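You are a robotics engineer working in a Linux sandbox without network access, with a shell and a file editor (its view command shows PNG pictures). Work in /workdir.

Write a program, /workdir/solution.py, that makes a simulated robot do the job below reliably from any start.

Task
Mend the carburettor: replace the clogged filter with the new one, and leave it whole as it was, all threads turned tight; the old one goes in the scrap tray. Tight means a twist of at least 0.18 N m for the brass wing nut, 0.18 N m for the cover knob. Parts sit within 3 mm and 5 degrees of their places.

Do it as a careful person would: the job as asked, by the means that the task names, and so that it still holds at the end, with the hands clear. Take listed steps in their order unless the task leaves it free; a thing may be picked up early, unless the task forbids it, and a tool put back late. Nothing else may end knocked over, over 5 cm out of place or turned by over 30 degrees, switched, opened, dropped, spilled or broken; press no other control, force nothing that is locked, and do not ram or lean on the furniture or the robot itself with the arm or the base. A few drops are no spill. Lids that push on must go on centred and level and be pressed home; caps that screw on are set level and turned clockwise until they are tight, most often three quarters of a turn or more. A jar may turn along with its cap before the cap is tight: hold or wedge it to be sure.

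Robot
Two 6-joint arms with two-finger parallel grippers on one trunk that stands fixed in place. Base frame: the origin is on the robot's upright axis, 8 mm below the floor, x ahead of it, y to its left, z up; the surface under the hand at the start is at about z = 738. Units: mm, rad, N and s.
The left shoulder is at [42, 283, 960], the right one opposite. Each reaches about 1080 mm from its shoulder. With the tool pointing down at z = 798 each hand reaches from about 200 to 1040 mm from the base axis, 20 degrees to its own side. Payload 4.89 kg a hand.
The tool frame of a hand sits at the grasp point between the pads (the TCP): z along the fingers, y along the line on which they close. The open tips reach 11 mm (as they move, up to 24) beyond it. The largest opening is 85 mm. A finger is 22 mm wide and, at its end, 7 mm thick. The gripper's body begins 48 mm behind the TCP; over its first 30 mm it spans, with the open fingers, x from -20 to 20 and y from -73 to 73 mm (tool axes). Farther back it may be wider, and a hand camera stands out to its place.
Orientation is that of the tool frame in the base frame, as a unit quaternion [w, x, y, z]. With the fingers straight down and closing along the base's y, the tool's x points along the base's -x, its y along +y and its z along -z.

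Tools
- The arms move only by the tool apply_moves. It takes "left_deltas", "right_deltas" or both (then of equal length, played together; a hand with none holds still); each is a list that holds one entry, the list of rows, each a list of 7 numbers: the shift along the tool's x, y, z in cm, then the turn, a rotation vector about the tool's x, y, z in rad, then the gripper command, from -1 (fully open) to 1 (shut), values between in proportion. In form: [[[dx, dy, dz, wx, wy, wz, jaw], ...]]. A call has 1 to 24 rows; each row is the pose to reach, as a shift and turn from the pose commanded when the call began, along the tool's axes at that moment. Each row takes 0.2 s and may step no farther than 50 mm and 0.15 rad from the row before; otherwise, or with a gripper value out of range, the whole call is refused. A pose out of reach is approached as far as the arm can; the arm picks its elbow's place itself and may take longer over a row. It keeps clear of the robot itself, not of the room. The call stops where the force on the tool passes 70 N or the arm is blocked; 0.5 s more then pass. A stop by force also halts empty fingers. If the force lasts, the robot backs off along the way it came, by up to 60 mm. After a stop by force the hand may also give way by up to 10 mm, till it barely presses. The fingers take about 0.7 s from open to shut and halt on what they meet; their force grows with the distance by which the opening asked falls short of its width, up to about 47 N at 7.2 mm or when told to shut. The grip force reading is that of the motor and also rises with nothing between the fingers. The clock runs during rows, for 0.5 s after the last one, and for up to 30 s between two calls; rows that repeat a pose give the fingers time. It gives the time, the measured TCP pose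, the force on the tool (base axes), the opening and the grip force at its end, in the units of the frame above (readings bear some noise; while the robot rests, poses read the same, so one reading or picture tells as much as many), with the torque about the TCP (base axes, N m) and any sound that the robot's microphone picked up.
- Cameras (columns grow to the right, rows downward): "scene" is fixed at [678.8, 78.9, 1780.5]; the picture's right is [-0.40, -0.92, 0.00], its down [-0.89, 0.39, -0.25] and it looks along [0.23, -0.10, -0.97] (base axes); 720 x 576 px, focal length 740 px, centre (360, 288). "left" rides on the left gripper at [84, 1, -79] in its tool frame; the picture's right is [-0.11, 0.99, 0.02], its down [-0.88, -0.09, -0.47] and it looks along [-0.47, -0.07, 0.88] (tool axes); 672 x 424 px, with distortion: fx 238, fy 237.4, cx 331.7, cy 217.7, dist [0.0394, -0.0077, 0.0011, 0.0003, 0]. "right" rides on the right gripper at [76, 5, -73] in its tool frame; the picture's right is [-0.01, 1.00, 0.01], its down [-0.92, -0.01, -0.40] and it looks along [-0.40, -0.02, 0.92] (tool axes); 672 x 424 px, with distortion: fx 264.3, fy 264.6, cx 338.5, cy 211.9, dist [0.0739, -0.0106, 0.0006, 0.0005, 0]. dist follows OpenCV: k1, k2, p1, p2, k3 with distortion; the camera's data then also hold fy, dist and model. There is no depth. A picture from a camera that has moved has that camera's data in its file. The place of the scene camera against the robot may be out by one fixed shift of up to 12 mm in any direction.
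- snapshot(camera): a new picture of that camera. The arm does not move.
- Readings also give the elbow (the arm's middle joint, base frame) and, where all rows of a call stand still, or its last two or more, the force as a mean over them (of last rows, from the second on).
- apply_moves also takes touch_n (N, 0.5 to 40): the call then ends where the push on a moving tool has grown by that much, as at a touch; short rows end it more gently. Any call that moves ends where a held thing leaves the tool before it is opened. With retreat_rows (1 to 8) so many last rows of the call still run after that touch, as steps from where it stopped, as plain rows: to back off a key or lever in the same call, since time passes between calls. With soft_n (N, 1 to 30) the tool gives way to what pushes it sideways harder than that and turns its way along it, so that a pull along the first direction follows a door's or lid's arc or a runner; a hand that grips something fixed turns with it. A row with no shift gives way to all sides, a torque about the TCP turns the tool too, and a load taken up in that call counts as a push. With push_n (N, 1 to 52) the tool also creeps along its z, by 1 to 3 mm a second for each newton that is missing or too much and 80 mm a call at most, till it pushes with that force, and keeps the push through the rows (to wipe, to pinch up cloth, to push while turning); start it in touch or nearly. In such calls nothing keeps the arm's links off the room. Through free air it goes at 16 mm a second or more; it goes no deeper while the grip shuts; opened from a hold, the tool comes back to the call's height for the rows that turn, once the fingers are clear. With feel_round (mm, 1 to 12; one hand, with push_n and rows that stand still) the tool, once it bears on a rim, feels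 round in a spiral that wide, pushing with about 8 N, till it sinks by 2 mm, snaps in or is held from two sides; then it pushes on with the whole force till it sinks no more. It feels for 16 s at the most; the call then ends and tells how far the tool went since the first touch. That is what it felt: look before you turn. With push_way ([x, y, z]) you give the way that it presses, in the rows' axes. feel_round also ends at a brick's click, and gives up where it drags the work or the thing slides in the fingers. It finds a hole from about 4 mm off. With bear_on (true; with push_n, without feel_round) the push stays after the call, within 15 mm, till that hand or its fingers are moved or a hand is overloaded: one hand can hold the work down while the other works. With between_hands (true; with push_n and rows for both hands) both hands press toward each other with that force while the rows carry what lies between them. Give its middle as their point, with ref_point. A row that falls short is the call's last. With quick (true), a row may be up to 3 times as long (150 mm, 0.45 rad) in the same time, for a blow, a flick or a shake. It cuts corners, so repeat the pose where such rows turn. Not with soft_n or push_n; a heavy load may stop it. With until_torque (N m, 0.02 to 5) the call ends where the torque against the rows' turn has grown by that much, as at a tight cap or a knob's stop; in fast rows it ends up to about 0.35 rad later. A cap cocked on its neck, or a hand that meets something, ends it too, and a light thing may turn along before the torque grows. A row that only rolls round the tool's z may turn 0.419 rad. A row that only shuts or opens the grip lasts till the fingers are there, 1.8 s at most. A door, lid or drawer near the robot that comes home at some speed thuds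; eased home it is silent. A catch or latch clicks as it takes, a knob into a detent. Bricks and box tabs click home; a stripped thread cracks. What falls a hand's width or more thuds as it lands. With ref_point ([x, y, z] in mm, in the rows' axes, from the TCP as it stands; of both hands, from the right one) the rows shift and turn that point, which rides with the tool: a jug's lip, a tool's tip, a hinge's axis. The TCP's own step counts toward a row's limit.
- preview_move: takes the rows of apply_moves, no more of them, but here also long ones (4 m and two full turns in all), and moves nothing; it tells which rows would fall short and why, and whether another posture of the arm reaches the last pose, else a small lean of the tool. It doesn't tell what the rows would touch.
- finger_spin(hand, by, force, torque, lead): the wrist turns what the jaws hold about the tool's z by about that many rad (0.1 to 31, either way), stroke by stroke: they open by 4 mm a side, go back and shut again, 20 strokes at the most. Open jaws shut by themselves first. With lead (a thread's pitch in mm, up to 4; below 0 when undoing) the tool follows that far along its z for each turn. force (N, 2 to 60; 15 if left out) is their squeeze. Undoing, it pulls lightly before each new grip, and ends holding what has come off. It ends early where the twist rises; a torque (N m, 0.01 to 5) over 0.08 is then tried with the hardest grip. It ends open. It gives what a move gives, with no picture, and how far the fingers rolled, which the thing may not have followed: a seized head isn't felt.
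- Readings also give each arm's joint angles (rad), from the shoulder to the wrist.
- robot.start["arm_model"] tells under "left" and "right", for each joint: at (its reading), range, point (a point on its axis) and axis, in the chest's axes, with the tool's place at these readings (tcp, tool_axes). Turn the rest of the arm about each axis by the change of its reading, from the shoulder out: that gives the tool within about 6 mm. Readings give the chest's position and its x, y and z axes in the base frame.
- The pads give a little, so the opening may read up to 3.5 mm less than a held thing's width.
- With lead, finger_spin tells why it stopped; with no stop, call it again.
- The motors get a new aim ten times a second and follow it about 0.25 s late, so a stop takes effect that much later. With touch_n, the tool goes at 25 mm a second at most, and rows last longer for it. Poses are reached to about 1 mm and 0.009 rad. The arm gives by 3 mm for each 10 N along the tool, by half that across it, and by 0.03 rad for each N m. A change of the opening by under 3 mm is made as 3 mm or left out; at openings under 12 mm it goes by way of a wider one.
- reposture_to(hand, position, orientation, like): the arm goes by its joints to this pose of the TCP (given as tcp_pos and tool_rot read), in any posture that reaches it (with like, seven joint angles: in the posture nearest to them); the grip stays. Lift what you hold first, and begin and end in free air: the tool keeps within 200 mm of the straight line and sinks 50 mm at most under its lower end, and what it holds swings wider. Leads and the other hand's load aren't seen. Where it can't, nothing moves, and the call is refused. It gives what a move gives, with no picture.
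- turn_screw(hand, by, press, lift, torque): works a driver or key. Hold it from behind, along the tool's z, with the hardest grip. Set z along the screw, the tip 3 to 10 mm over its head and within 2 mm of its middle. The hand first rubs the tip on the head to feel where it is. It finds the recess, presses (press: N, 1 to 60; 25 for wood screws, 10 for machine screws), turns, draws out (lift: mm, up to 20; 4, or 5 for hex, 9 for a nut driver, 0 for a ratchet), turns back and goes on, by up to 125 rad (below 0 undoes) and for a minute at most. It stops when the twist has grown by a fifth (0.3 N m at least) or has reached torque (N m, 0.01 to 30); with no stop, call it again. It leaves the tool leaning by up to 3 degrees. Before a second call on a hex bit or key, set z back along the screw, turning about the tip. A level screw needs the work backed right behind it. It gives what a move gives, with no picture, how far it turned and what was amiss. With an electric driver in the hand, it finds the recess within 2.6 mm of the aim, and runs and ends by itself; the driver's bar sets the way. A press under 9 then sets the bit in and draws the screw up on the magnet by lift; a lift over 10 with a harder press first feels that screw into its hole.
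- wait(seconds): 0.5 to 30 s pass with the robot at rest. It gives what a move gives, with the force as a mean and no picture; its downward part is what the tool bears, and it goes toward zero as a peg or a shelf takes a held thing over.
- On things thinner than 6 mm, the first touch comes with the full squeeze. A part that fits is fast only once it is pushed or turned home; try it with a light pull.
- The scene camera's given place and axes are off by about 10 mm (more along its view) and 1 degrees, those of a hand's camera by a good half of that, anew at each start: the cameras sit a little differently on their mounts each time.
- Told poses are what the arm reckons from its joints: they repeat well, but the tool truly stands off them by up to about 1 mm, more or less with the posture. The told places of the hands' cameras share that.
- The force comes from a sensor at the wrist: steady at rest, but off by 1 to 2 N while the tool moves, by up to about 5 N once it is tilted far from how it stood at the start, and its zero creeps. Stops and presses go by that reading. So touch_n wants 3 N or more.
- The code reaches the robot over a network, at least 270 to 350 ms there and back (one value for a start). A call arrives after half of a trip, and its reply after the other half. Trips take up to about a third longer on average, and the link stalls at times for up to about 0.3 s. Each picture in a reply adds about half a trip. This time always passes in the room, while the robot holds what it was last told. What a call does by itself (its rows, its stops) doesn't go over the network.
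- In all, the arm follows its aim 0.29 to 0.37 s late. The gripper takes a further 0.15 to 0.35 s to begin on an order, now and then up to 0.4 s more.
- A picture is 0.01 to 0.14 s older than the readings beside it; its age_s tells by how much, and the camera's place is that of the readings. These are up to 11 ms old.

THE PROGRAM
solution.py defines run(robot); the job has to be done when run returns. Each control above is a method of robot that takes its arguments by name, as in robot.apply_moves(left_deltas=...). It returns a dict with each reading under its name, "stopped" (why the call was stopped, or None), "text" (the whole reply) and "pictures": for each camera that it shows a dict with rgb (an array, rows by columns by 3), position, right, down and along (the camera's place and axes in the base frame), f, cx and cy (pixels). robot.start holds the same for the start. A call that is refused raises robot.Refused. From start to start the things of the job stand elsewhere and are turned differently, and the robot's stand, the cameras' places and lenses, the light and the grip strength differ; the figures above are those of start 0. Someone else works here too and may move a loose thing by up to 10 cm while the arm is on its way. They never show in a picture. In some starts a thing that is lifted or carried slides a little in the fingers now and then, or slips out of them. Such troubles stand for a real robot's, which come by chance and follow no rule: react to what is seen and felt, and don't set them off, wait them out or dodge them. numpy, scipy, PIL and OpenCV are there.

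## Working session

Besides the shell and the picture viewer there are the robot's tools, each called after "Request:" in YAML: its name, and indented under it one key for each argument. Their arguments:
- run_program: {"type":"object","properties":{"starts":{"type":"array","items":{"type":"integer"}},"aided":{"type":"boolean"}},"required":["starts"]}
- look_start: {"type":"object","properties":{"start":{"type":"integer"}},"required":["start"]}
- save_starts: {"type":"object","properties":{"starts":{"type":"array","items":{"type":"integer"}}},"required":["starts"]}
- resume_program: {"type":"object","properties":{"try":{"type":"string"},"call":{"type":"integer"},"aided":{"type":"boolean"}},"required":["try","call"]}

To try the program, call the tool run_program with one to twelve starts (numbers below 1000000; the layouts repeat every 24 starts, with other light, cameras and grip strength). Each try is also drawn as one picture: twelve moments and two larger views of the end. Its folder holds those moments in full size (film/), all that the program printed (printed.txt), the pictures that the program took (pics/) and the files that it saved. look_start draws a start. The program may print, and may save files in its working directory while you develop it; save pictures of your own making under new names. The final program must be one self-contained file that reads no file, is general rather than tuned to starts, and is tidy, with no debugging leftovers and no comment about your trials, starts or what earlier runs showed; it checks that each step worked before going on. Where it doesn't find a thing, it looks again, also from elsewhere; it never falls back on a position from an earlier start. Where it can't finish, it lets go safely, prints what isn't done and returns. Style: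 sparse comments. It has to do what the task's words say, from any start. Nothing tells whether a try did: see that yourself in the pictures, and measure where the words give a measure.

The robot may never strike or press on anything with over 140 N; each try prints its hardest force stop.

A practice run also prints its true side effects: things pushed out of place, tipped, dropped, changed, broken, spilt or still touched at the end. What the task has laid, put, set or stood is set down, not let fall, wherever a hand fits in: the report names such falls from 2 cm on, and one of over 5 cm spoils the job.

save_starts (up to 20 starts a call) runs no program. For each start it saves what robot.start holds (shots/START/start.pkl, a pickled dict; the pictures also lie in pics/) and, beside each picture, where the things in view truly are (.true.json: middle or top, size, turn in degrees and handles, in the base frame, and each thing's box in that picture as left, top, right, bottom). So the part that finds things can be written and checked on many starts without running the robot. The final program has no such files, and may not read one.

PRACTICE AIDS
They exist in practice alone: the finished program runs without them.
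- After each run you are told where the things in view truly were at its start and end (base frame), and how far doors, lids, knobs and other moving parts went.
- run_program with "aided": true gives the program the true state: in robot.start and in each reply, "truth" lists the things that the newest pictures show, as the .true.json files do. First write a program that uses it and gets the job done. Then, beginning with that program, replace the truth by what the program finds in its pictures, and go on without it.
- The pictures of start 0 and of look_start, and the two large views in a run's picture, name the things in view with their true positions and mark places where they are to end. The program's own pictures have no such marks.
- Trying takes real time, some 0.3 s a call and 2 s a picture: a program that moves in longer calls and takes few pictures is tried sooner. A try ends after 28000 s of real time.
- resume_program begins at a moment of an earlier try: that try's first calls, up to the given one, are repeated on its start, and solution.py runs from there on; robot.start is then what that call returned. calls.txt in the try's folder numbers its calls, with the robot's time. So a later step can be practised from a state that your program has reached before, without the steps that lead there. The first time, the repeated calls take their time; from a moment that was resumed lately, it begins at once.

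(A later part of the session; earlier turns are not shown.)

```bash
cd /workdir && wc -l src/*.py && cat src/e_job.py
```

```text
  227 src/a_motion.py
  125 src/b_shapes.py
  257 src/c_sight.py
  229 src/d_bench.py
  680 src/e_job.py
 1518 total


# The job

SHORTEST_THREAD = {"nut": 6.5, "knob": 4.5}
HALF_STROKE = {"nut": np.pi / 2, "knob": 2.7}
TIGHT = 0.38
TILTS = {
    "old filter": [0, 0.25, np.pi / 2],
    "new filter": [0, 0.25, np.pi / 2],
    "plate": [0, 0.3, np.pi / 2],
    "nut": [0, 0.6, 1.68, 2.2, np.pi],
    "cover": [0, 0.25, np.pi / 2, 2.23, np.pi],
    "knob": [0, 0.85, np.pi / 2, np.pi],
}
CAMERA_SPREAD = [4, 4, 4, 0.008, 0.008, 0.008, 1, 1, 0.005]
ROUND = np.array([spin(UP * angle)[:, 0] for angle in np.radians(range(360))])
LABEL_DEGREES = 127


def redness(view):
    red, green, blue = np.moveaxis(view.rgb, -1, 0)
    return ramp(red / (np.maximum(green, blue) + 8), 1.7, 2.3)


def circles(views, thing, radii, z, shade=2):
    """Brightness, or another shade, along circles about the thing's axis; one row for each radius."""
    points = thing.outward(np.multiply.outer(radii, ROUND) + z * UP)
    return np.hstack([sample(view.shades, view.project(points))[..., shade] for view in views])


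def label_bearing(views, bench):
    """The way in which the cover's label faces against the base plate, from views all round it."""
    cover = bench.seated("cover")
    frontal = np.argmax([ROUND @ unit(view.eye - cover.top) for view in views], 0)
    red = np.choose(frontal, circles(views, cover, [39.4], 39, 0).reshape(len(views), -1))
    return np.radians(ndimage.uniform_filter1d(red, LABEL_DEGREES, mode="wrap").argmin()) - bench.base.yaw


def right_side_up(views, thing):
    """The outlines of plate and knob are alike either way up; the plate's ring and the knob's hole tell."""
    flipped = thing.moved(turn=thing.rot[:, 0] * np.pi)
    if thing.name == "plate" and thing.tilt > 1:
        return max(thing, flipped, key=lambda face: circles(
            [max(views, key=lambda view: face.inward(view.eye)[2])], face, np.arange(10, 24), 8).std())
    if thing.name == "plate":
        shade = circles(views, thing, np.arange(10, 23, 0.5), 7)
        lines = np.percentile(np.abs(shade[:-6] - 2 * shade[3:-3] + shade[6:]), 70, axis=1)
        return thing if lines.max() > 2.2 * (lines.min() + 0.005) else flipped
    if thing.name == "knob" and thing.tilt < 0.5:
        flipped = flipped.moved(thing.rot[:, 2] * 7.5 * thing.scale)
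        hole, rim = np.median(circles(views, flipped, [1.2, 6], 0), 1)
        return flipped if hole < rim - 0.15 else thing
    return thing


def resting_poses(name, scale, tilt):
    """The ways in which a part may lie at this tilt, over the origin."""
    upright = Thing(name, np.zeros(3), scale=scale)
    poses = upright.spins()
    if tilt % np.pi:
        poses = upright.spins(PERIOD.get(name, TURN) / 2)
    yaws = np.arange(24 if tilt % np.pi else 1) * TURN / 24
    poses = [pose.moved(turn=[0, tilt, 0]).moved(turn=UP * yaw) for pose, yaw in product(poses, yaws)]
    if "filter" in name and tilt > 1:  # Its ends are alike; the nearer one counts as its top.
        poses = [pose for pose in poses if pose.rot[0, 2] < 0.01]
    return [pose.moved(-pose.ground) for pose in poses]


class Job:
    def __init__(self, robot):
        self.robot = robot
        self.arms = [Arm(robot, "left"), Arm(robot, "right")]
        self.overhead = Camera(robot, "scene")
        self.bench = Bench()
        self.threads = {}
        self.label = 0.0
        self.first_views = []
        self.busy = None
        self.confirmed = None  # a part that a search found just where a single look had missed it
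        self.attempt = 0

    # Getting about

    def nearest(self, point):
        return min(self.arms, key=lambda arm: apart(arm.base, point))

    def use(self, arm):
        """Draws back the other arm, or both."""
        other = self.busy
        if other and other is not arm:
            self.rise(other)
            other.go_home()
        self.busy = arm

    def clear_height(self, arm):
        """Height of the TCP at which the hand and its load pass over everything."""
        highest = self.bench.level(CROWN + 6 if "knob" in self.bench.mounted else STUD)[2]
        return highest + 15 + max(20, arm.pos[2] - arm.load.ground[2] if arm.held else 0)

    def rise(self, arm):
        if arm.aim[2] < self.clear_height(arm) - 3:
            arm.move(at_height(arm.aim, self.clear_height(arm)))

    def travel(self, arm, pos, yaw, lean=0.0, opening=None):
        self.use(arm)
        if apart(pos, arm.aim) > 25 or abs(yaw - arm.yaw) + abs(lean - arm.lean) > 0.5:
            self.rise(arm)
            over = at_height(pos, max(pos[2], self.clear_height(arm)))
            swing = yaw - arm.heading(pos) - arm.twist
            if abs(swing) > 0.7 and not arm.held:
                if abs(arm.lean) > 0.05:
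                    arm.move(lean=0)
                arm.roll(arm.twist + arm.heading(pos) - yaw)
            elif abs(swing) > 0.7 and max(abs(lean), abs(arm.lean)) > 0.4 and arm.reaches(over, yaw, 0):
                arm.move(over, arm.heading(pos) + arm.twist, 0)
                arm.roll(arm.yaw - yaw)
            arm.move(over, yaw, lean, opening)
        miss = np.linalg.norm(pos - arm.aim) + 30 * (abs(yaw - arm.yaw) + abs(lean - arm.lean))
        if miss > 2 or opening not in (None, arm.opening):
            arm.move(pos, yaw, lean, opening)

    # Looking

    def survey(self, aside=0):
        """Views of the whole bench, from the hands and from overhead."""
        views = []
        for arm in self.arms:
            pos = np.array([680 - 40 * aside, arm.sign * (220 + 80 * aside), 1080])
            self.travel(arm, pos, 0.0, -0.5, 85)
            views.append(arm.camera.look(6))
        self.use(None)
        return [*views, self.overhead.look()]

    def look_round(self, arm, pos, twists):
        views = []
        for twist in sorted(twists, reverse=bool(arm.twist > 0)):
            self.travel(arm, pos, arm.heading(pos) + twist, 0, 85)
            views.append(arm.camera.look(3))
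        return views

    def get_bearings(self):
        bench, views = self.bench, self.survey(self.attempt % 3)
        covers = [point for _, point in sightings(views, "cover", 38, AHEAD[2] + np.arange(70, 140, 10))
                  if apart(point, self.nearest(point).base) < 980]
        if not covers:
            raise Trouble("the carburettor is not in sight")
        bench.base = Thing("base", at_height(covers[0], AHEAD[2]))
        for arm in sorted(self.arms, key=lambda arm: apart(arm.base, covers[0])):
            self.calibrate(arm, arm is self.nearest(covers[0]))
        views = self.first_views = self.survey(self.attempt % 3)
        middle = bench.level(105)
        for _, point in sightings(views[2:], "cover", 38, [middle[2]])[:1]:
            if apart(point, middle) < 60:
                self.overhead.fix[:3] += views[2].told_axes @ (middle - point)
                views[2].adjust(self.overhead.fix)
        bench.map_room(views)
        bench.map_tray(views)
        filters = self.glimpses(views, "new filter")
        if not filters:
            raise Trouble("the new filter is not in sight")
        bench.note(Thing("new filter", at_height(filters[0], bench.table + 5), scale=bench.scale))

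    def calibrate(self, arm, first):
        """Views the carburettor from all round and fits both it and the camera; the first hand also feels its top."""
        guess, crown = self.bench.base, self.bench.level(CROWN) + UP * self.bench.mounted["knob"]
        back = at_height(unit(arm.base[:2] - crown[:2]), 0)
        views = []
        for inward, twist, lean in [(90, 0, 0), *((0, twist, 0) for twist in TWISTS[::3]), (0, 2.7, 0.5)]:
            pos = crown + inward * back + (50 + inward / 4) * UP
            self.travel(arm, pos, arm.heading(pos) + arm.sign * twist, lean, 85)
            views.append(arm.camera.look(6))

        def build(values):
            for view in views:
                view.adjust(values[:9])
            scale, slack = guess.scale + values[12], self.bench.mounted["knob"] + values[13]
            foot = crown + values[9:12] - UP * (CROWN * scale + slack)
            return [Thing("cover", foot + UP * SEAT["cover"] * scale, scale=scale),
                    Thing("base", foot, spin(UP * values[14]), scale),
                    Thing("knob", foot + UP * (SEAT["knob"] * scale + slack), spin(UP * values[15]), scale)]

        spread = [*CAMERA_SPREAD, 30, 30, 15 * first, 0.05 * first, 1.5 * first, 9, 9]
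        values, shifts = np.zeros(16), lattice(70, step=3.5)
        values[9:12] = shifts[sum(likeness(view, build(values)[0], shifts)[1] for view in views).argmax()]
        values = fit(views, lambda v: build(v)[:1], spread, [40, 25, 12, 6], values, images=[*map(redness, views)])[0]
        for n, name in ((1, "base"), (2, "knob")):
            things = build(values)
            values[13 + n] = max(things[n].spins(0.07), key=lambda thing: sum(
                likeness(view, thing, others=things[:2 - n], span=2.5)[0, 0] for view in views)).yaw
            values, shares, counts = fit(views, lambda v: build(v)[:n + 1], spread, [6, 3, 2, 1.5], values)
        full = counts.min(1) > 40
        if full.sum() < 2 or shares[full].mean(1).min() < 0.45:
            raise Trouble("the views of the carburettor do not agree")
        if first:
            crown[2] = self.feel(arm, build(values)[2].top)
            values[11] = spread[11] = 0
            values = fit(views, build, spread, [4, 2, 1.5], values)[0]
            self.bench.base = build(values)[1]
            self.bench.mounted["knob"] += values[13]
            self.label = label_bearing(views[1:6], self.bench)
        arm.camera.fix = values[:9]

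    def feel(self, arm, point):
        """Height of the surface that was seen at the point."""
        pos = point + UP * tip_length(0)
        self.travel(arm, pos + 25 * UP, arm.heading(pos), 0, 0)
        arm.grip(0)
        if not (arm.move(pos + 4 * UP, touch_n=3) or arm.move(pos - 6 * UP, step=0.8, touch_n=3)):
            raise Trouble("the fingers did not meet the knob")
        return arm.pos[2] - tip_length(0)

    def track(self, view, *loads):
        """Follows the carburettor by its base plate."""
        bench, spread = self.bench, [3, 3, 0, 0, 0, 0.06]
        others = [*bench.stack(), *bench.loose.values(), *loads]
        base, quality = refine([view], bench.base, spread, others)
        if quality < 0.55:
            guesses = bench.base.moved(turn=-1.5 * UP).spins(0.1)
            base, quality = recognise([view], guesses, lattice(105, step=3.5), spread, others)
        if quality > 0.55:
            bench.base = base

    def match(self, views, guess):
        """The part near where it is expected, with the quality of the match."""
        others = [self.bench.body]
        if guess.name in TALL or apart(guess.pos, self.bench.base.pos) > 5:
            guesses = guess.spins() if guess.tilt < 0.4 else [guess]
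            return recognise(views, guesses, lattice(16), [3, 3, 0.7, 0.02, 0.02, 0.2], others)
        shifts = lattice(0, np.arange(-4, 5) if guess.name in SHORTEST_THREAD else [0])
        return recognise(views, guess.spins(), shifts, [0.3, 0.3, 3 if len(shifts) > 1 else 0.7, 0, 0, 0.2], others)

    def locate(self, arm, name):
        if arm.lean > 0.8 or self.bench.where(name).tilt > 0.4:  # A single look would tell less than the last search.
            return self.bench.where(name)
        view = arm.camera.look()
        if name in self.bench.mounted:
            self.track(view)
        thing, quality = self.match([view], self.bench.where(name))
        if quality < 0.35:
            if name == self.confirmed and name in self.bench.loose:
                return self.bench.loose[name]
            raise Trouble(f"the {name} is not where it was")
        self.bench.note(thing)
        return thing.levelled()

    def inspect(self, arm):
        """Sees how the part now sits in the fingers."""
        view = arm.camera.look()
        thing, quality = best(recognise([view], [arm.held.carried(*view.tool)], lattice(0, slides),
                                        [1, 0.3, 3, 0.01, 0.03, 0.2], [self.bench.body], tool_frame(arm.yaw))
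                              for slides in (range(-2, 2), range(-7, -2), range(-12, -7)))
        if quality < 0.35 or thing.tilt > 0.13:
            raise Trouble(f"the {thing.name} has shifted in the fingers")
        arm.held = thing.gripped(*view.tool)
        self.track(view, thing)

    def glimpses(self, views, name, top=70):
        """Places round the carburettor that show the part's colour; those of other parts come last."""
        bench = self.bench
        radius, heights = max(13, bench.seated(name).radius), bench.table + np.arange(8, top, 12)
        others = [thing for thing in bench.loose.values() if thing.name != name]
        points = [point for _, point in sightings(views, name, radius, heights)
                  if apart(point, bench.base.pos) < 550 and apart(point, self.nearest(point).base) < 1100]
        return sorted(points, key=lambda point: any(apart(point, thing.middle) < thing.radius for thing in others))

    def lying(self, views, name, point, shifts):
        """The part as it best seems to rest near the point, with the quality of the match."""
        bench, found = self.bench, []
        for tilt in TILTS[name]:
            guesses = [pose.moved(point) for pose in resting_poses(name, bench.scale, tilt)]
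            thing, quality = recognise(views, guesses, shifts, [5, 5, 5, 0.1, 0.1, 0.2], bench.stack(name))
            thing = right_side_up(views, thing)
            found.append((thing, quality * (thing.ground[2] > bench.table - 4)))
        return best(found)

    def examine(self, name, spot):
        """Views a spot from three sides and gives the part, however it lies, with the quality of the match."""
        bench, found = self.bench, []
        cloud = bench.obstacles(name).data
        pos = at_height(spot, cloud[apart(cloud, spot) < 120, 2].max(initial=bench.table + 75) + 35)
        views = self.look_round(self.nearest(spot), pos, (-2.1, 0, 2.1))
        if apart(spot, bench.base.pos) < 100:
            self.track(views[1])
            for z in (0, 7) if name in SHORTEST_THREAD else (0,):
                found.append(self.match(views, Thing(name, bench.level(SEAT[name]) + z * UP, scale=bench.scale)))
        for view in views:
            view.mask_edges(bench.base, bench.stack(name))
        points = [point for point in self.glimpses(views, name, 150) if apart(point, spot) < 160][:3]
        if all(apart(point, spot) > 10 for point in points):
            points.append(spot)
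        for point in points:
            floors = np.arange(-4, 125 if apart(point, bench.base.pos) < 50 else 13, 4)
            found.append(self.lying(views, name, at_height(point, bench.table), lattice(18, floors, 3)))
        point = at_height(best(found)[0].middle, bench.table)
        return best([*found, self.lying(views, name, point, lattice(6, (0, 12.4 * bench.scale), 1.2))])
< truncated lines 304-342 >
... grasp.pos - arm.pos)
        arm.width = grasp.width
        before, thing = thing, self.locate(arm, name)
        if apart(before.middle, thing.middle) > 4:
            raise Trouble(f"the {name} has moved")
        return thing

    def take(self, arm, thing):
        self.confirmed = None
        if not -4 < arm.grip(arm.squeeze) - arm.width < (2 if thing.tilt < 0.06 else 9):
            raise Trouble(f"the fingers did not close on the {thing.name}")
        held = thing.gripped(arm.pos, arm.rot)
        axis = held.rot[:, 2]
        arm.held = held.moved([0, -held.middle[1], 0], np.cross(axis, axis * [1, 0, 1]))
        self.bench.loose.pop(thing.name, None)
        self.bench.tried.clear()

    def let_go(self, arm):
        thing, arm.held = arm.load, None
        self.bench.note(thing)
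        arm.grip(gape(arm.width))

    def handiest(self, name, goal=None):
        """The arm that best takes the part and brings it to the goal, if one does."""
        thing = self.bench.where(name)
        grasps = {arm: self.bench.grasp(arm, thing, goal) for arm in self.arms}
        point = thing.pos if goal is None else goal
        return min((arm for arm in self.arms if grasps[arm]), default=None,
                   key=lambda arm: grasps[arm].cost + apart(arm.base, point) / 100)

    def pick(self, name, goal=None):
        arm = self.handiest(name, goal)
        if not arm:
            if name in self.bench.loose:
                self.draw_out(self.bench.loose[name])
            raise Trouble(f"no hand gets at the {name}")
        self.take(arm, self.approach(arm, name, goal))
        self.lift_off(arm)
        return arm

    def draw_out(self, thing):
        """Slides a part away from what it lies against."""
        arm = self.nearest(thing.middle)
        way = self.bench.way_out(arm, thing, self.bench.parking(self.arms))
        if way:
            begin, end, yaw, lean = way
            self.travel(arm, begin + 30 * UP, yaw, lean, 0)
            arm.move(begin - 5 * UP, step=3, touch_n=3.5)
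            arm.press(4, pos=at_height(end, arm.aim[2]), step=5)

    def fetch(self, name, goal):
        """Takes the part upright for the goal; it is righted or handed on by way of the bench if need be."""
        for _ in range(4):
            if self.bench.where(name).tilt < 0.07 and self.handiest(name, goal):
                return self.pick(name, goal)
            self.park(self.pick(name))
        raise Trouble(f"no hand can bring the {name} to its place")

    def lift_off(self, arm):
        """Draws the held part straight up if it is on the stud."""
        load, begin = arm.load, arm.aim
        way = self.bench.level(STUD)[2] + 8 - load.pos[2]
        if apart(load.pos, self.bench.base.pos) < 16 and way > 0 and arm.move(begin + way * UP, touch_n=9):
            arm.move(begin, touch_n=9)
            self.let_go(arm)
            raise Trouble(f"the {load.name} catches on the stud")
        self.bench.forget(load.name)

    def carry(self, arm, goal, above, *leans):
        """Brings the held part over the goal, at the first of the leans that allows it."""
        twist, obstacles = arm.yaw - arm.heading(arm.load.pos), self.bench.obstacles(point=goal)
        for lean in leans:
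            pose = self.bench.delivery(arm, obstacles, arm.held, goal, twist, lean, arm.width)
            if pose:
                return self.travel(arm, pose[0] + above * UP, pose[1], lean)
        raise Trouble(f"the {arm.side} hand does not get the {arm.held.name} to its place")

    def lower(self, arm, z):
        """Lowers the held part until it bears on something; gives its height over z."""
        if not arm.move(arm.aim + UP * (z - 10 - arm.load.ground[2]), step=3.5, touch_n=3.5):
            raise Trouble(f"nothing bears the {arm.held.name}")
        return arm.load.ground[2] - z

    def set_down(self, arm, place):
        name, slide = arm.held.name, self.lower(arm, place[2])
        if slide > 16:
            raise Trouble(f"something is in the way of the {name}")
        arm.held = arm.load.moved(-slide * UP).gripped(arm.pos, arm.rot)
        self.let_go(arm)
        arm.move(arm.aim + 40 * UP)
        if self.bench.where(name).tilt > 0.2 or arm.lean > 0.8:
            self.search(name)
        else:
            self.locate(arm, name)

    def park(self, arm):
        """Sets the held part on the bench, as nearly upright as the hand gets it."""
        place = self.bench.parking(self.arms, 90 if arm.load.tilt < 1.8 else 150)
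        lean = np.clip(righted(arm.load, arm.yaw, arm.lean), LEANS[0], LEANS[-1])
        try:
            self.carry(arm, place, 30, lean, *LEANS[np.argsort(np.abs(LEANS - lean))])
            self.set_down(arm, place)
        finally:
            if arm.held:
                self.bench.room[apart(GRID, place) < 50] = 0

    def steer(self, arm, point):
        """Brings a point of the tool's frame over the stud, sinking by up to 4.5 mm."""
        for _ in range(3):
            miss = at_height(self.bench.base.pos - arm.pos - arm.rot @ point, 0)
            if np.linalg.norm(miss) < 0.3:
                break
            arm.move(arm.aim + miss - 1.5 * UP)

    def put_on(self, name):
        """Brings the part over the stud and lowers it until it rests."""
        bench = self.bench
        arm = self.fetch(name, bench.level(STUD))
        for _ in range(3):
            self.carry(arm, bench.level(STUD), 13, arm.lean)
            self.inspect(arm)
            if apart(arm.load.pos, bench.base.pos) < 10 and arm.load.pos[2] > bench.level(STUD)[2] + 7:
                break
        rest = bench.level(SEAT[name])[2] + self.threads.get(name, 0)
        self.steer(arm, arm.held.pos)
        if name in TALL and not arm.move(arm.aim + UP * (rest + 24 - arm.load.pos[2]), touch_n=5):
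            self.inspect(arm)
            self.steer(arm, arm.held.top if name == "cover" else arm.held.pos)
        leeway = np.clip((bench.level(STUD)[2] - rest) / 2, 2, 4)
        for attempt in range(4):
            if self.lower(arm, rest) < leeway:
                return self.let_go(arm)
            self.inspect(arm)
            if arm.load.pos[2] - rest < leeway:
                return self.let_go(arm)
            if attempt % 2:
                arm.press(8, feel_round=4)
            else:
                arm.move(arm.aim + 7 * UP)
                self.steer(arm, arm.held.top if name == "cover" else arm.held.pos)
        raise Trouble(f"the {name} does not go over the stud")

    # Threads

    @contextmanager
    def steadied(self):
        """The idle hand holds the carburettor down by its base plate meanwhile."""
        helper = next(arm for arm in self.arms if arm is not self.busy)
        way = self.bench.steadying(helper)
        if not way:
            yield
            return
        start, pos, yaw, lean = way
        try:
            helper.roll(helper.yaw - helper.heading(helper.aim) - yaw + helper.heading(pos), opening=0)
            helper.move(start, yaw, lean)
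            helper.move(pos + 10 * UP)
            if not helper.move(pos - 8 * UP, step=3, touch_n=5):
                raise Trouble("the fingers did not meet the base plate")
            helper.press(20, bear_on=True)
            yield
        finally:
            if helper.aim[2] < start[2]:
                helper.move(helper.aim + 10 * UP)
                helper.move(start)
            helper.go_home()

    def regrip(self, arm, name, twist, look):
        """Opens and turns the wrist to about this twist; with a look, centres the fingers on the part anew."""
        turn = arm.twist - twist
        if name == "nut":
            turn = min((t for t in (-np.pi, 0, np.pi) if abs(arm.twist - t) < 2.7), key=lambda t: abs(t - turn))
        arm.roll(turn, opening=gape(arm.width - 7))
        if not look:
            return None
        thing = self.locate(arm, name)
        yaw = arm.yaw + (wrap(thing.yaw - arm.yaw, np.pi) if name == "nut" else 0)
        miss = grasp_point(self.bench.seated(name), HOLDS[name][0], yaw, 0, 0) - arm.pos
        if np.linalg.norm(miss) > 6:
            raise Trouble("the carburettor has moved")
        if np.linalg.norm(miss) > 0.8 or abs(yaw - arm.yaw) > 0.2:
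            arm.move(arm.aim + miss, yaw, 0)
        return thing

    def comes_free(self, arm, thing):
        """Tries the nut or knob with a light pull."""
        self.take(arm, thing)
        low, begin = arm.pos[2], arm.aim
        if not arm.move(begin + 5 * UP, step=2, touch_n=3.5) and arm.pos[2] > low + 3.5:
            return True
        arm.move(begin)
        arm.held = None
        return False

    def unscrew(self, name):
        bench, arm, half = self.bench, self.nearest(self.bench.base.pos), HALF_STROKE[name]
        self.approach(arm, name)
        turns = 0
        with self.steadied():
            for stroke in range(30):
                near = max(turns, bench.mounted[name]) + 2 * half / TURN > SHORTEST_THREAD[name]
                thing = self.regrip(arm, name, -half, near or stroke % 3 == 0)
                turn = max(half - arm.twist, 1.3)
                arm.roll(-turn, -turn / TURN, arm.squeeze, 0.4 if stroke else 0.15)
                turns += turn / TURN
                bench.mounted[name] += turn / TURN
                if near and self.comes_free(arm, thing.moved(UP * turn / TURN, UP * turn)):
                    break
            else:
                raise Trouble(f"the {name} does not come off")
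        self.threads[name] = bench.mounted[name]
        self.lift_off(arm)
        return arm

    def tighten(self, arm, name):
        """Turns on in small steps; true once the thread is tight."""
        self.regrip(arm, name, 1.0, True)
        zero, twists = arm.read("moment")[2], [0, 0]
        arm.grip(0)
        while min(twists[-2:]) < TIGHT and len(twists) < (22 if max(twists) > TIGHT / 2 else 12):
            arm.roll(0.08)
            twists.append(arm.read("moment")[2] - zero)
        return sorted(twists)[-2] > 0.72 * TIGHT

    def screw_on(self, name):
        bench, arm, half = self.bench, self.nearest(self.bench.base.pos), HALF_STROKE[name]
        self.approach(arm, name)
        with self.steadied():
            for stroke in range(30):
                self.regrip(arm, name, half - 0.3, stroke % 3 == 0)
                turn = max(half + arm.twist, 0.3)
                step = 0.25 if bench.mounted[name] < turn / TURN + 1 else 0.4
                if not arm.roll(turn, turn / TURN, arm.squeeze, step, until_torque=0.15):
                    bench.mounted[name] -= turn / TURN
                elif self.tighten(arm, name):
                    return arm.grip(gape(arm.width))
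        raise Trouble(f"the {name} does not get tight")

    # Steps

    def take_off(self, name):
        if name in self.bench.mounted:
            self.park(self.unscrew(name) if name in SHORTEST_THREAD else self.pick(name))
        elif apart(self.bench.where(name).middle, self.bench.base.pos) < 120:
            self.park(self.pick(name))

    def scrap(self, name):
        bench = self.bench

        def inside():
            thing = bench.where(name)
            depth = bench.tray.flat[apart(GRID, thing.middle).argmin()]
            return depth > thing.radius and thing.ground[2] < bench.table + 12

        bench.map_tray(self.survey(self.attempt % 3))
        if inside():
            return
        place = bench.tray_place(self.nearest(GRID.reshape(-1, 3)[bench.tray.argmax()]))
        arm = self.fetch(name, place)
        self.carry(arm, place, 36, arm.lean)
        if bench.tray_moved(arm.camera.look()):
            raise Trouble("the scrap tray has moved")
        self.set_down(arm, place)
        if bench.tray_moved(arm.camera.look()) or not inside():
            raise Trouble(f"the {name} is not in the scrap tray")

    def turn_cover(self):
        """Turns the cover on its seat so that its label faces as it did."""
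        bench, arm, hold = self.bench, self.nearest(self.bench.base.pos), HOLDS["cover"][0]
        for _ in range(3):
            views = self.look_round(arm, bench.level(CROWN) + 50 * UP, TWISTS[::3])
            self.track(views[2])
            miss = wrap(label_bearing(views, bench) - self.label)
            pos = grasp_point(bench.seated("cover"), hold, 0, 0, 0)
            self.travel(arm, pos + 40 * UP, arm.heading(pos) + miss / 2)
            if abs(miss) < 0.045 or arm.move(pos, touch_n=6):
                break
            arm.roll(miss, opening=hold.width * bench.scale - 4, step=0.2)
            arm.grip(85)

    def put_back(self, name):
        bench = self.bench
        if not self.attempt and (name == "new filter" or bench.where(name).tilt > 0.4):
            self.search(name)
        if name not in bench.mounted:
            self.put_on(name)
        if name in SHORTEST_THREAD:
            self.screw_on(name)
        elif name == "cover":
            self.turn_cover()
        arm = self.busy
        arm.move(arm.aim + 30 * UP)
        miss = self.locate(arm, name).pos - bench.level(SEAT[name])
        if np.linalg.norm(miss) > 2.7:
            self.take_off(name)
            raise Trouble(f"the {name} did not sit in its place")

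    def free_hands(self):
        """Sets down what is held and draws the open fingers up."""
        arm = self.busy
        if not arm:
            return
        arm.resync()
        if arm.dropped:
            self.bench.note(arm.dropped)
            arm.dropped = None
        if arm.held:
            self.lift_off(arm)
            self.park(arm)
        elif arm.width and arm.opening < gape(arm.width):
            arm.grip(gape(arm.width))
        self.rise(arm)

    def withdraw(self):
        self.free_hands()
        self.use(None)

    def persist(self, step, *names):
        """Runs a step; after trouble, frees the hands, finds the part again and starts the step anew."""
        for self.attempt in range(9):
            try:
                if self.attempt:
                    self.free_hands()
                    for name in names:
                        self.search(name)
                step(*names)
                return True
            except (Trouble, self.robot.Refused) as trouble:
                print(f"Trouble: {trouble}")
        return False

    def work(self):
        parts = ["knob", "cover", "nut", "plate"]
        steps = [(self.get_bearings,), *((self.take_off, name) for name in parts), (self.scrap, "old filter"),
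                 *((self.put_back, name) for name in ("new filter", *parts[::-1]))]
        while steps and self.persist(*steps[0]):
            del steps[0]
        self.persist(self.withdraw)
        for step, *names in steps:
            print("Not done:", step.__name__.replace("_", " "), *names)
        if not steps:
            print("The filter is changed, both threads are tight, and the old filter is in the scrap tray.")


def run(robot):
    Job(robot).work()
```

```bash
cd /workdir && cat src/d_bench.py
```

```text
# The bench

STUD, CROWN = 146.0, 153.6
SEAT = {"old filter": 51.85, "new filter": 51.85, "plate": 103.6, "nut": 111.8, "cover": 51.85, "knob": 135.0}
TALL = ("old filter", "new filter", "cover")
TWISTS = np.linspace(-2.7, 2.7, 13)
LEANS = np.array([-0.65, -0.5, -0.35, -0.2, 0, 0.2, 0.35, 0.45, 0.55, 0.65, 0.75, 0.85, 0.95, 1.1])

# Height and width where the pads go, least height of the fingertips, most tilt, and the axis to close along.
Hold = namedtuple("Hold", "height width floor tilt axis", defaults=[4, None])
HOLDS = {
    "old filter": [Hold(40, 60, 28), Hold(26, 52, 0, axis=2)],
    "new filter": [Hold(40, 60, 28), Hold(26, 52, 0, axis=2)],
    "plate": [Hold(3, 60, 1.5)],
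    "nut": [Hold(6, 16.4, 3, axis=1), Hold(12.5, 35, 1, axis=0)],
    "cover": [Hold(76, 47.6, 67.7, tilt=2.2), Hold(30, 79, 2)],
    "knob": [Hold(12.5, 33, 3.5)],
}
Grasp = namedtuple("Grasp", "cost pos yaw lean width")


def gape(width):
    return np.clip(width + 18, 44, 85)


def righted(thing, yaw, lean):
    """The lean at which a part that is held at this yaw and lean would stand upright."""
    along, across, _ = thing.rot[:, 2] @ tool_frame(yaw)
    if thing.tilt < 0.06 or abs(across) > 0.9:
        return lean
    return 0.2 + wrap(lean + np.arctan2(along, thing.rot[2, 2]) - 0.2)


def grasp_point(thing, hold, yaw, lean, ground):
    """The TCP that sets the pads on the hold: by their middle, or near the ground by their lowest corner."""
    def corner(angle):
        return tool_frame(yaw, angle) @ [-11 * np.sign(angle), 0, 9]

    height = hold.height * thing.scale
    if thing.tilt < 0.4 or thing.name in TALL:
        height = max(height, hold.floor * thing.scale - corner(min(righted(thing, yaw, lean), LEANS[-1]))[2])
    pad = thing.pos + thing.rot[:, 2] * height
    lowest = ground + (1.2 if thing.tilt < 0.4 else -0.2)
    pad += corner(lean) * max(lowest - pad[2] - corner(lean)[2], 0) / corner(lean)[2]
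    return pad - tool_frame(yaw, lean)[:, 2] * (tip_length(hold.width * thing.scale) - 9)


class Bench:
    """Where everything is, and where a hand fits."""

    def __init__(self):
        self.base = Thing("base", AHEAD)
        self.mounted = dict.fromkeys(("old filter", "plate", "nut", "cover", "knob"), 0.0)  # height over its seat
        self.loose = {}
        self.tried = []  # grasps since the last one that held
        self.room = self.tray = np.zeros(GRID.shape[:2])  # distance of each cell from the border

    @property
    def scale(self):
        return self.base.scale

    @property
    def table(self):
        return self.base.pos[2]

    @property
    def body(self):
        return Thing("body", self.base.pos, scale=self.scale)

    def level(self, height):
        return self.base.pos + UP * height * self.scale

    def seated(self, name):
        return Thing(name, self.level(SEAT[name]) + UP * self.mounted.get(name, 0), scale=self.scale)

    def where(self, name):
        return self.loose.get(name) or self.seated(name)

    def forget(self, name):
        self.mounted.pop(name, None)
        self.loose.pop(name, None)

    def note(self, thing):
        self.forget(thing.name)
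        if apart(thing.pos, self.base.pos) < (16 if thing.name in TALL else 5) and thing.tilt < 0.3:
            self.mounted[thing.name] = max(thing.pos[2] - self.level(SEAT[thing.name])[2], -1)
        else:
            self.loose[thing.name] = thing.levelled()

    def stack(self, without=None):
        return [self.body, *(self.seated(name) for name in self.mounted if name != without)]

    def obstacles(self, without=None, point=np.zeros(3)):
        """What a hand has to keep clear of; at a point on the stud, that is not the carburettor."""
        rim = GRID[(self.tray > 0) & (self.tray < 7)] + UP * (self.table + 28)
        things = [thing for thing in (self.base, *self.stack(), *self.loose.values()) if thing.name != without
                  and max(apart(point, self.base.pos), apart(thing.pos, self.base.pos)) > 16]
        return cKDTree(np.vstack([rim, *(thing.cloud for thing in things)]))

    def map_room(self, views):
        bare = ndimage.binary_closing(plan_view(views, "wood", self.table) > 0.4, iterations=2)
        self.room = ndimage.distance_transform_edt(bare) * CELL

    def green(self, views):
        return np.minimum(*(plan_view(views, "tray", self.table + z) for z in (0, 28)))

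    def map_tray(self, views):
        green = self.green(views)
        labels = ndimage.label(ndimage.binary_opening(green > 0.45))[0]
        sizes = np.bincount(labels[green > 0.6], minlength=2)[1:]
        if sizes.max() * CELL ** 2 < 3000:
            raise Trouble("the scrap tray is not in sight")
        hull = cv2.convexHull(np.argwhere(labels.T == sizes.argmax() + 1).astype(np.int32))
        self.tray = ndimage.distance_transform_edt(cv2.fillConvexPoly(np.zeros_like(labels), hull, 1)) * CELL

    def tray_moved(self, view):
        green = (self.green([view]) > 0.6) & (apart(GRID, view.eye) < 250)
        inside = ndimage.binary_dilation(self.tray > 0, iterations=4)
        return np.sum(green & inside) < 100 or np.sum(green & ~inside) > 80

    def tray_place(self, arm):
        good = self.tray > min(45, self.tray.max() - 3)
        cost = 2 * np.maximum(apart(GRID, arm.base) - 985, 0) - ndimage.gaussian_filter(self.tray, 5)
        return at_height(GRID[good][cost[good].argmin()], self.table + 4)

    def parking(self, arms, space=90):
        """A bare place near the carburettor that both arms reach, with this much space round it if it can be had."""
        stretch = np.max([apart(GRID, arm.base) for arm in arms], 0)
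        free = np.min([apart(GRID, self.base.pos) - 85,
                       *(apart(GRID, thing.middle) - thing.radius for thing in self.loose.values())], 0)
        cost = apart(GRID, self.base.pos) + np.maximum(stretch, 870) - np.minimum(self.room, 130)
        cost -= 4 * np.minimum(free, space) + 20 * np.min([self.room - 75, free - 90, 915 - stretch], 0, initial=0)
        return at_height(GRID.reshape(-1, 3)[cost.argmin()], self.table)

    def fits(self, arm, obstacles, pos, yaw, lean, opening):
        """Whether hand and forearm can stand at this pose."""
        if not arm.reaches(pos, yaw, lean):
            return False
        rot, shape = tool_frame(yaw, lean), hand_points(opening)
        balls, radii = arm.bulk(pos, rot)
        if np.any(np.minimum(obstacles.query(balls)[0], balls[:, 2] - self.table) < radii):
            return False
        hand = pos + 1.5 * UP + shape @ rot.T
        clear = obstacles.query(hand, distance_upper_bound=20)[0] > np.interp(shape[:, 2], (-70, 10), (16, 2.5))
        return clear.all() and hand[:, 2].min() > self.table

    def way_out(self, arm, thing, goal):
        """How shut fingertips draw a part into the open: from where, to where, yaw and lean."""
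        obstacles, top = self.obstacles(thing.name), at_height(thing.middle, thing.cloud[:, 2].max())

        def cost(way):
            free = obstacles.query(thing.middle + np.outer((0.2, 0.5, 1), way))[0]
            return apart(top + way, goal) / 4 - np.minimum(free, 70).sum()

        ways = sorted((spin(UP * angle) @ [60, 0, 0] for angle in np.arange(0, TURN, 0.4)), key=cost)
        for way, lean, twist in product(ways[:4], (0, 0.5, 0.9), sorted(TWISTS, key=abs)):
            yaw = arm.heading(top) + twist
            pos = top - tool_frame(yaw, lean) @ [-11 * np.sign(lean), 0, tip_length(0)]
            if all(self.fits(arm, obstacles, place, yaw, lean, 0) for place in np.linspace(pos, pos + way, 3) + 2 * UP):
                return pos, pos + way, yaw, lean
        return None

    def steadying(self, arm):
        """How shut fingers get onto the base plate from the side: a place to start from, the place, yaw and lean."""
        obstacles = self.obstacles("base")
        corners = self.base.outward([(x * i, y * j, 12.4) for x, y in ((66, 38), (54, 51))
                                     for i, j in product((-1, 1), repeat=2)])
        corners = sorted(corners, key=lambda point: apart(point, arm.base))[:4]
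        for lean, twist, point in product((0.95, 0.75), (2.7, 2.3, -2.7, 1.9, -2.3), corners):
            yaw = arm.heading(point) + arm.sign * twist
            rot = tool_frame(yaw, lean)
            pos = point - rot @ [-11, 0, tip_length(0)]
            way = np.linspace(pos - 150 * rot[:, 2] + 40 * UP, pos + 10 * UP, 6)
            inward = unit(rot[:2, 2]) @ unit(self.base.pos[:2] - point[:2]) > 0.7
            if inward and all(self.fits(arm, obstacles, place, yaw, lean, 0) for place in way):
                return way[0], pos, yaw, lean
        return None

    def delivery(self, arm, obstacles, held, goal, twist, lean, width):
        """The tool's position and yaw that stand the held part on the goal, if there are any."""
        foot = held.carried(0, tool_frame(0, lean)).ground
        foot[2] = np.clip(np.min(hand_points(width) @ tool_frame(0, lean)[2]), foot[2] - 10, foot[2])
        for turn in sorted([twist, *TWISTS], key=lambda t: abs(t - twist)):
            yaw = arm.heading(goal) + turn
            pos = goal - spin(UP * yaw) @ foot
            over = pos + UP * max(0, self.table + 40 - goal[2])
            if arm.reaches(over, yaw, lean) and self.fits(arm, obstacles, pos, yaw, lean, gape(width)):
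                return pos, yaw
        return None

    def grasps(self, arm, thing):
        tall, upright, ground = thing.name in TALL, thing.tilt < 0.4, thing.ground
        heading = arm.heading(ground)
        for rank, hold in enumerate(HOLDS[thing.name][:1 if upright else None]):
            line = np.cross(UP, thing.rot[:, 2]) if hold.axis is None else thing.rot[:, hold.axis]
            if thing.tilt > hold.tilt or abs(line[2]) > 0.6:
                continue
            across = wrap(np.arctan2(-line[0], line[1]) - heading + np.array([0, np.pi]))
            for twist, lean in product(TWISTS if np.linalg.norm(line) < 0.39 else across, LEANS):
                yaw = heading + twist
                if upright:
                    askew = abs(thing.rot[:, 2] @ tool_frame(yaw)[:, 1])
                    cost = 3 * abs(lean - 0.35 * tall) + 0.1 * abs(twist - 2.7 * arm.sign * tall) + 15 * askew
                else:
                    end = righted(thing, yaw, lean)
                    left = thing.tilt if hold.axis == 2 else abs(end - np.clip(end, LEANS[0], LEANS[-1]))
                    cost = 10 * left + abs(lean + 0.2) + rank
                pos = grasp_point(thing, hold, yaw, lean, ground[2])
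                cost += 20 * sum(apart(pos, tried.pos) < 20 and abs(wrap(yaw - tried.yaw)) < 0.3
                                 for tried in self.tried)
                yield Grasp(cost, pos, yaw, lean, hold.width * self.scale)

    def grasp(self, arm, thing, goal=None):
        """The handiest way for the arm to take the part and bring it to the goal, if there is one."""
        here = self.obstacles(thing.name, thing.pos)
        there = None if goal is None else self.obstacles(thing.name, goal)
        by_stud = thing.name in self.mounted or goal is not None
        for grasp in sorted(self.grasps(arm, thing), key=lambda g: g.cost):
            _, pos, yaw, lean, width = grasp
            # The stud has to pass the palm, and the flat parts need level fingertips.
            if by_stud and (abs(lean) < 0.3 if thing.name in TALL else lean):
                continue
            if self.fits(arm, here, pos, yaw, lean, gape(width)):
                held = thing.gripped(pos, tool_frame(yaw, lean))
                if goal is None or self.delivery(arm, there, held, goal, 2.7 * arm.sign, lean, width):
                    return grasp
        return None
```

```bash
cd /workdir && cat src/a_motion.py; cat dev/ed.py dev/build.sh dev/drops.py
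```

```text
"""Changes the carburettor's air filter: knob, cover, wing nut and end plate come off and go back on."""
from collections import namedtuple
from contextlib import contextmanager
from itertools import product

import cv2
import numpy as np
from scipy import ndimage
from scipy.spatial import cKDTree
from scipy.spatial.transform import Rotation

UP = np.array([0.0, 0.0, 1.0])
TURN = 2 * np.pi


class Trouble(Exception):
    """A step did not work out; it may be tried again."""


def spin(vector):
    return Rotation.from_rotvec(vector).as_matrix()


def unit(v):
    return v / (np.linalg.norm(v, axis=-1, keepdims=True) + 1e-12)


def wrap(angle, period=TURN):
    return (angle + period / 2) % period - period / 2


def ramp(value, low, high):
    return np.clip((value - low) / (high - low), 0, 1).astype(np.float32)


def apart(a, b):
    return np.hypot(a[..., 0] - b[0], a[..., 1] - b[1])


def at_height(point, z):
    return np.array([point[0], point[1], z], float)


# Arms

def tool_frame(yaw, lean=0.0):
    """Fingers down, closing line level; lean swings the fingers toward the camera's side."""
    return spin(UP * yaw) @ np.diag([-1.0, 1.0, -1.0]) @ spin([0.0, lean, 0.0])


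def tip_length(gap):
    return np.sqrt(57.5 ** 2 - (gap / 2 - 5.5) ** 2) - 33.2


def finger_sections(gap, side, margin=0.0):
    """Points on a finger's cross-sections from its tip to its root, in tool axes."""
    tip = tip_length(gap)
    levels = [(tip + margin, 11, 8), (tip - 38, 11, 24), (tip - 42, 19, 34), (-70, 20, 45 - gap / 6)]
    return np.array([[(x * (half + margin), side * (gap / 2 + y), z) for x in np.linspace(-1, 1, 7)
                      for y in (-margin, thick + margin)] for z, half, thick in levels])


def hand_points(gap):
    """Points on the fingers, the gripper's body and the camera, in tool axes."""
    fingers = [np.linspace(a, b, count).reshape(-1, 3) for side in (-1, 1)
               for a, b, count in zip(finger_sections(gap, side), finger_sections(gap, side)[1:], (16, 2, 4))]
    palm = product((-20, 0, 20), (-20, 0, 20), [-48])
    body = product((-58, -30, 0, 35), (-38, 0, 38), (-88, -125))
    camera = product((60, 85, 105), (-18, 0, 18), (-72, -105))
    return np.vstack([*fingers, [*palm, *body, *camera]])


class Arm:
    """One arm, with the pose that it was last told."""

    LINKS, OFFSET, WRIST, TOOL = 817.0, 134.0, 100.0, 242.0

    def __init__(self, robot, side):
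        self.robot, self.side, self.reply = robot, side, robot.start
        self.sign = 1 if side == "left" else -1
        self.base = np.add(robot.start["chest position"], robot.start["arm_model"][side]["point"][0])
        self.opening = min(self.gap, 85.0)
        self.home = np.array([450.0, self.sign * 410, 1040])
        self.camera = Camera(robot, side, self)
        self.held = self.dropped = self.width = None
        self.resync()

    def read(self, name):
        return np.array(self.reply[f"{self.side}_{name}"], float)

    @property
    def pos(self):
        return self.read("tcp_pos")

    @property
    def rot(self):
        return Rotation.from_quat(np.roll(self.read("tool_rot"), -1)).as_matrix()

    @property
    def gap(self):
        return float(self.read("finger_gap"))

    @property
    def twist(self):
        return self.sign * self.read("joint angles")[6]

    @property
    def yaw(self):
        rough = self.twist - self.sign * self.read("joint angles")[0]
        return rough + wrap(np.arctan2(-self.aim_rot[0, 1], self.aim_rot[1, 1]) - rough)

    @property
    def lean(self):
        return np.arctan2(self.aim_rot[2, 0], -self.aim_rot[2, 2])

    @property
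    def load(self):
        return self.held.carried(self.pos, self.rot)

    @property
    def squeeze(self):
        """The opening to ask for: narrow parts get the hardest grip."""
        return self.width - 5.5 if self.width > 20 else 0.0

    def resync(self):
        self.aim, self.aim_rot = self.pos, self.rot

    def heading(self, point):
        """Yaw of the tool over a point when the wrist is not twisted."""
        way = point[:2] - self.base[:2]
        return np.arctan2(way[1], way[0]) + self.sign * np.arcsin(min(1, self.OFFSET / np.hypot(*way)))

    def wrist(self, pos, rot):
        """For a pose of the tool: the wrist's two bends and the forearm's end."""
        last = pos - self.TOOL * rot[:, 2]
        normal = spin(UP * self.heading(last))[:, 1]
        first = last - self.WRIST * unit(np.cross(rot[:, 2], normal))
        return last, first, first + self.sign * self.OFFSET * normal

    def bulk(self, pos, rot):
        """Middles and radii of balls round the gripper's body, the wrist and the forearm."""
        last, first, end = self.wrist(pos, rot)
        gripper = [pos - back * rot[:, 2] for back in (100, 135, 170, 205)]
        return np.array([*gripper, last, first, end, end + 90 * unit(self.base - end)]), [48] * 4 + [62, 62, 84, 66]

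    def posture(self, pos, yaw, lean):
        """How far the arm is from full stretch at this pose, and the twist of its wrist."""
        rot = tool_frame(yaw, lean)
        last, first, end = self.wrist(pos, rot)
        x, y, _ = (first - last) @ rot
        rough = yaw - self.heading(last)
        return self.LINKS - np.linalg.norm(end - self.base), rough + wrap(np.arctan2(y, x) - rough)

    def reaches(self, pos, yaw, lean):
        slack, twist = self.posture(pos, yaw, lean)
        return (12 if abs(lean) > 0.1 else 0) < slack < 550 and abs(twist) < 2.9

    def reachable(self, pos, yaw, lean):
        """The position, drawn toward the shoulder as far as needed."""
        pos = np.array(pos, float)
        while self.posture(pos, yaw, lean)[0] < 1:
            pos[:2] -= unit(pos[:2] - self.base[:2]) / 2
        return pos

    def play(self, poses, **options):
        """Runs (position, rotation, opening) rows in one call; true if it was stopped."""
        rows, last = [], np.zeros(3)
        for pos, rot, opening in poses:
            turn = Rotation.from_matrix(self.aim_rot.T @ rot).as_rotvec()
            last = min(turn, turn - TURN * unit(turn), key=lambda t: np.linalg.norm(t - last))
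            shift = self.aim_rot.T @ (pos - self.aim) / 10
            rows.append([*map(float, shift), *map(float, last), float(np.clip(1 - opening / 42.5, -1, 1))])
        self.reply = self.robot.apply_moves(**{f"{self.side}_deltas": [rows]}, **options)
        begin = self.aim
        self.aim, self.aim_rot, self.opening = poses[-1]
        stopped = self.reply["stopped"] or ""
        miss = max(np.linalg.norm(self.pos - self.aim), 40 * np.linalg.norm(self.rot - self.aim_rot))
        if "row's line" in stopped:
            way = unit(self.aim - begin)
            self.aim = begin + way * (way @ (self.pos - begin))
        elif stopped or "push_n" in options or miss > 2.5:
            self.resync()
        if self.held and (self.gap < self.opening + 1.2 or "left the tool" in stopped):
            self.dropped, self.held = self.load, None
            raise Trouble(f"the {self.dropped.name} slipped out of the fingers")
        if stopped and not options:
            raise Trouble(f"the {self.side} hand was {stopped}")
        if miss > 5 and "out of reach" in self.reply["text"]:
            raise Trouble(f"the {self.side} hand fell short")
        return bool(stopped)

    def move(self, pos=None, yaw=None, lean=None, opening=None, step=40.0, rest=0, **options):
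        """Goes along a straight line; true if it was stopped on the way."""
        begin = np.array([*self.aim, self.yaw, self.lean])
        end = begin.copy()
        for part, value in ((slice(0, 3), pos), (3, yaw), (4, lean)):
            if value is not None:
                end[part] = value
        end[:3] = self.reachable(end[:3], *end[3:])
        opening = self.opening if opening is None else opening
        way, skew = end - begin, Rotation.from_matrix(tool_frame(*begin[3:]).T @ self.aim_rot).as_rotvec()
        count = int(np.ceil(max(1, np.linalg.norm(way[:3]) / step, np.linalg.norm([*way[3:], *skew]) / 0.12)))
        poses = []
        for share in np.minimum(np.arange(1, count + rest + 1) / count, 1):
            row = begin + way * share
            poses.append((row[:3], tool_frame(*row[3:]) @ spin(skew * (1 - share)), opening))
        return any(self.play(poses[k:k + 24], **options) for k in range(0, len(poses), 24))

    def roll(self, angle, sink=0.0, opening=None, step=0.4, **options):
        """Turns clockwise about the tool's axis, after setting the opening if one is given."""
        poses = [] if opening is None else [(self.aim, self.aim_rot, opening)]
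        opening = self.opening if opening is None else opening
        count = int(max(1, np.ceil(abs(angle) / step)))
        for share in np.arange(1, count + 1) / count:
            poses.append((self.aim + self.aim_rot[:, 2] * sink * share,
                          self.aim_rot @ spin(UP * angle * share), opening))
        return any(self.play(poses[k:k + 24], **options) for k in range(0, len(poses), 24))

    def press(self, force, **options):
        self.move(rest=5, push_n=force, push_way=(-self.aim_rot[2]).tolist(), **options)

    def go_home(self):
        self.move(self.home, self.heading(self.home) + np.clip(self.twist, -2.7, 2.7), 0)

    def grip(self, opening):
        self.play([(self.aim, self.aim_rot, min(opening, 85))])
        return self.gap
import glob
def rep(old,new):
    hits=[p for p in glob.glob('/workdir/src/*.py')+['/workdir/dev/rec.py','/workdir/dev/hooks.py'] for _ in range(open(p).read().count(old))]
    assert len(hits)==1,(hits,old)
    s=open(hits[0]).read(); open(hits[0],'w').write(s.replace(old,new))
def swap(start,end,new):
    hits=[p for p in glob.glob('/workdir/src/*.py') if start in open(p).read()]
    assert len(hits)==1,(hits,start)
    s=open(hits[0]).read(); a=s.index(start); b=s.index(end,a+1); open(hits[0],'w').write(s[:a]+new+s[b:])
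cd /workdir && cat src/*.py dev/rec.py dev/hooks.py $* > solution.py && python -m py_compile solution.py && python -m pyflakes solution.py 2>/dev/null | head

_carry = Job.carry; DROPPED = set(); RNG = []
def carry(s, arm, goal, above, *lean):
    if not RNG: RNG.append(np.random.default_rng(int(sum(s.robot.start['left_tcp_pos']) * 10)))
    rng = RNG[0]; name = arm.held.name; key = STACK[0]
    if name not in DROPPED and key not in DROPPED and (DROPPED.add(key) or rng.random() < (0.3 if 'take_off' in key else 0.45) * DROP.get(name, 1)):
        DROPPED.add(name); s.rise(arm)
        lean0 = arm.lean; share = rng.uniform(0, 0.85) if 'put_back' in key else rng.uniform(0.1, 0.9)
        pos = arm.aim + at_height(goal - arm.load.pos, 0) * share
        tip = rng.uniform(-0.6, 1.0) if rng.random() < 0.45 else lean0
        log('DROP', name, share, tip)
        arm.move(pos + 15 * UP, arm.heading(pos) + arm.twist, tip)
        arm.grip(gape(arm.width))
    return _carry(s, arm, goal, above, *lean)
Job.carry = carry
DROP = {'nut': 2.2, 'knob': 0.4, 'cover': 0.7, 'plate': 1.6, 'old filter': 0.5, 'new filter': 0.7}
```

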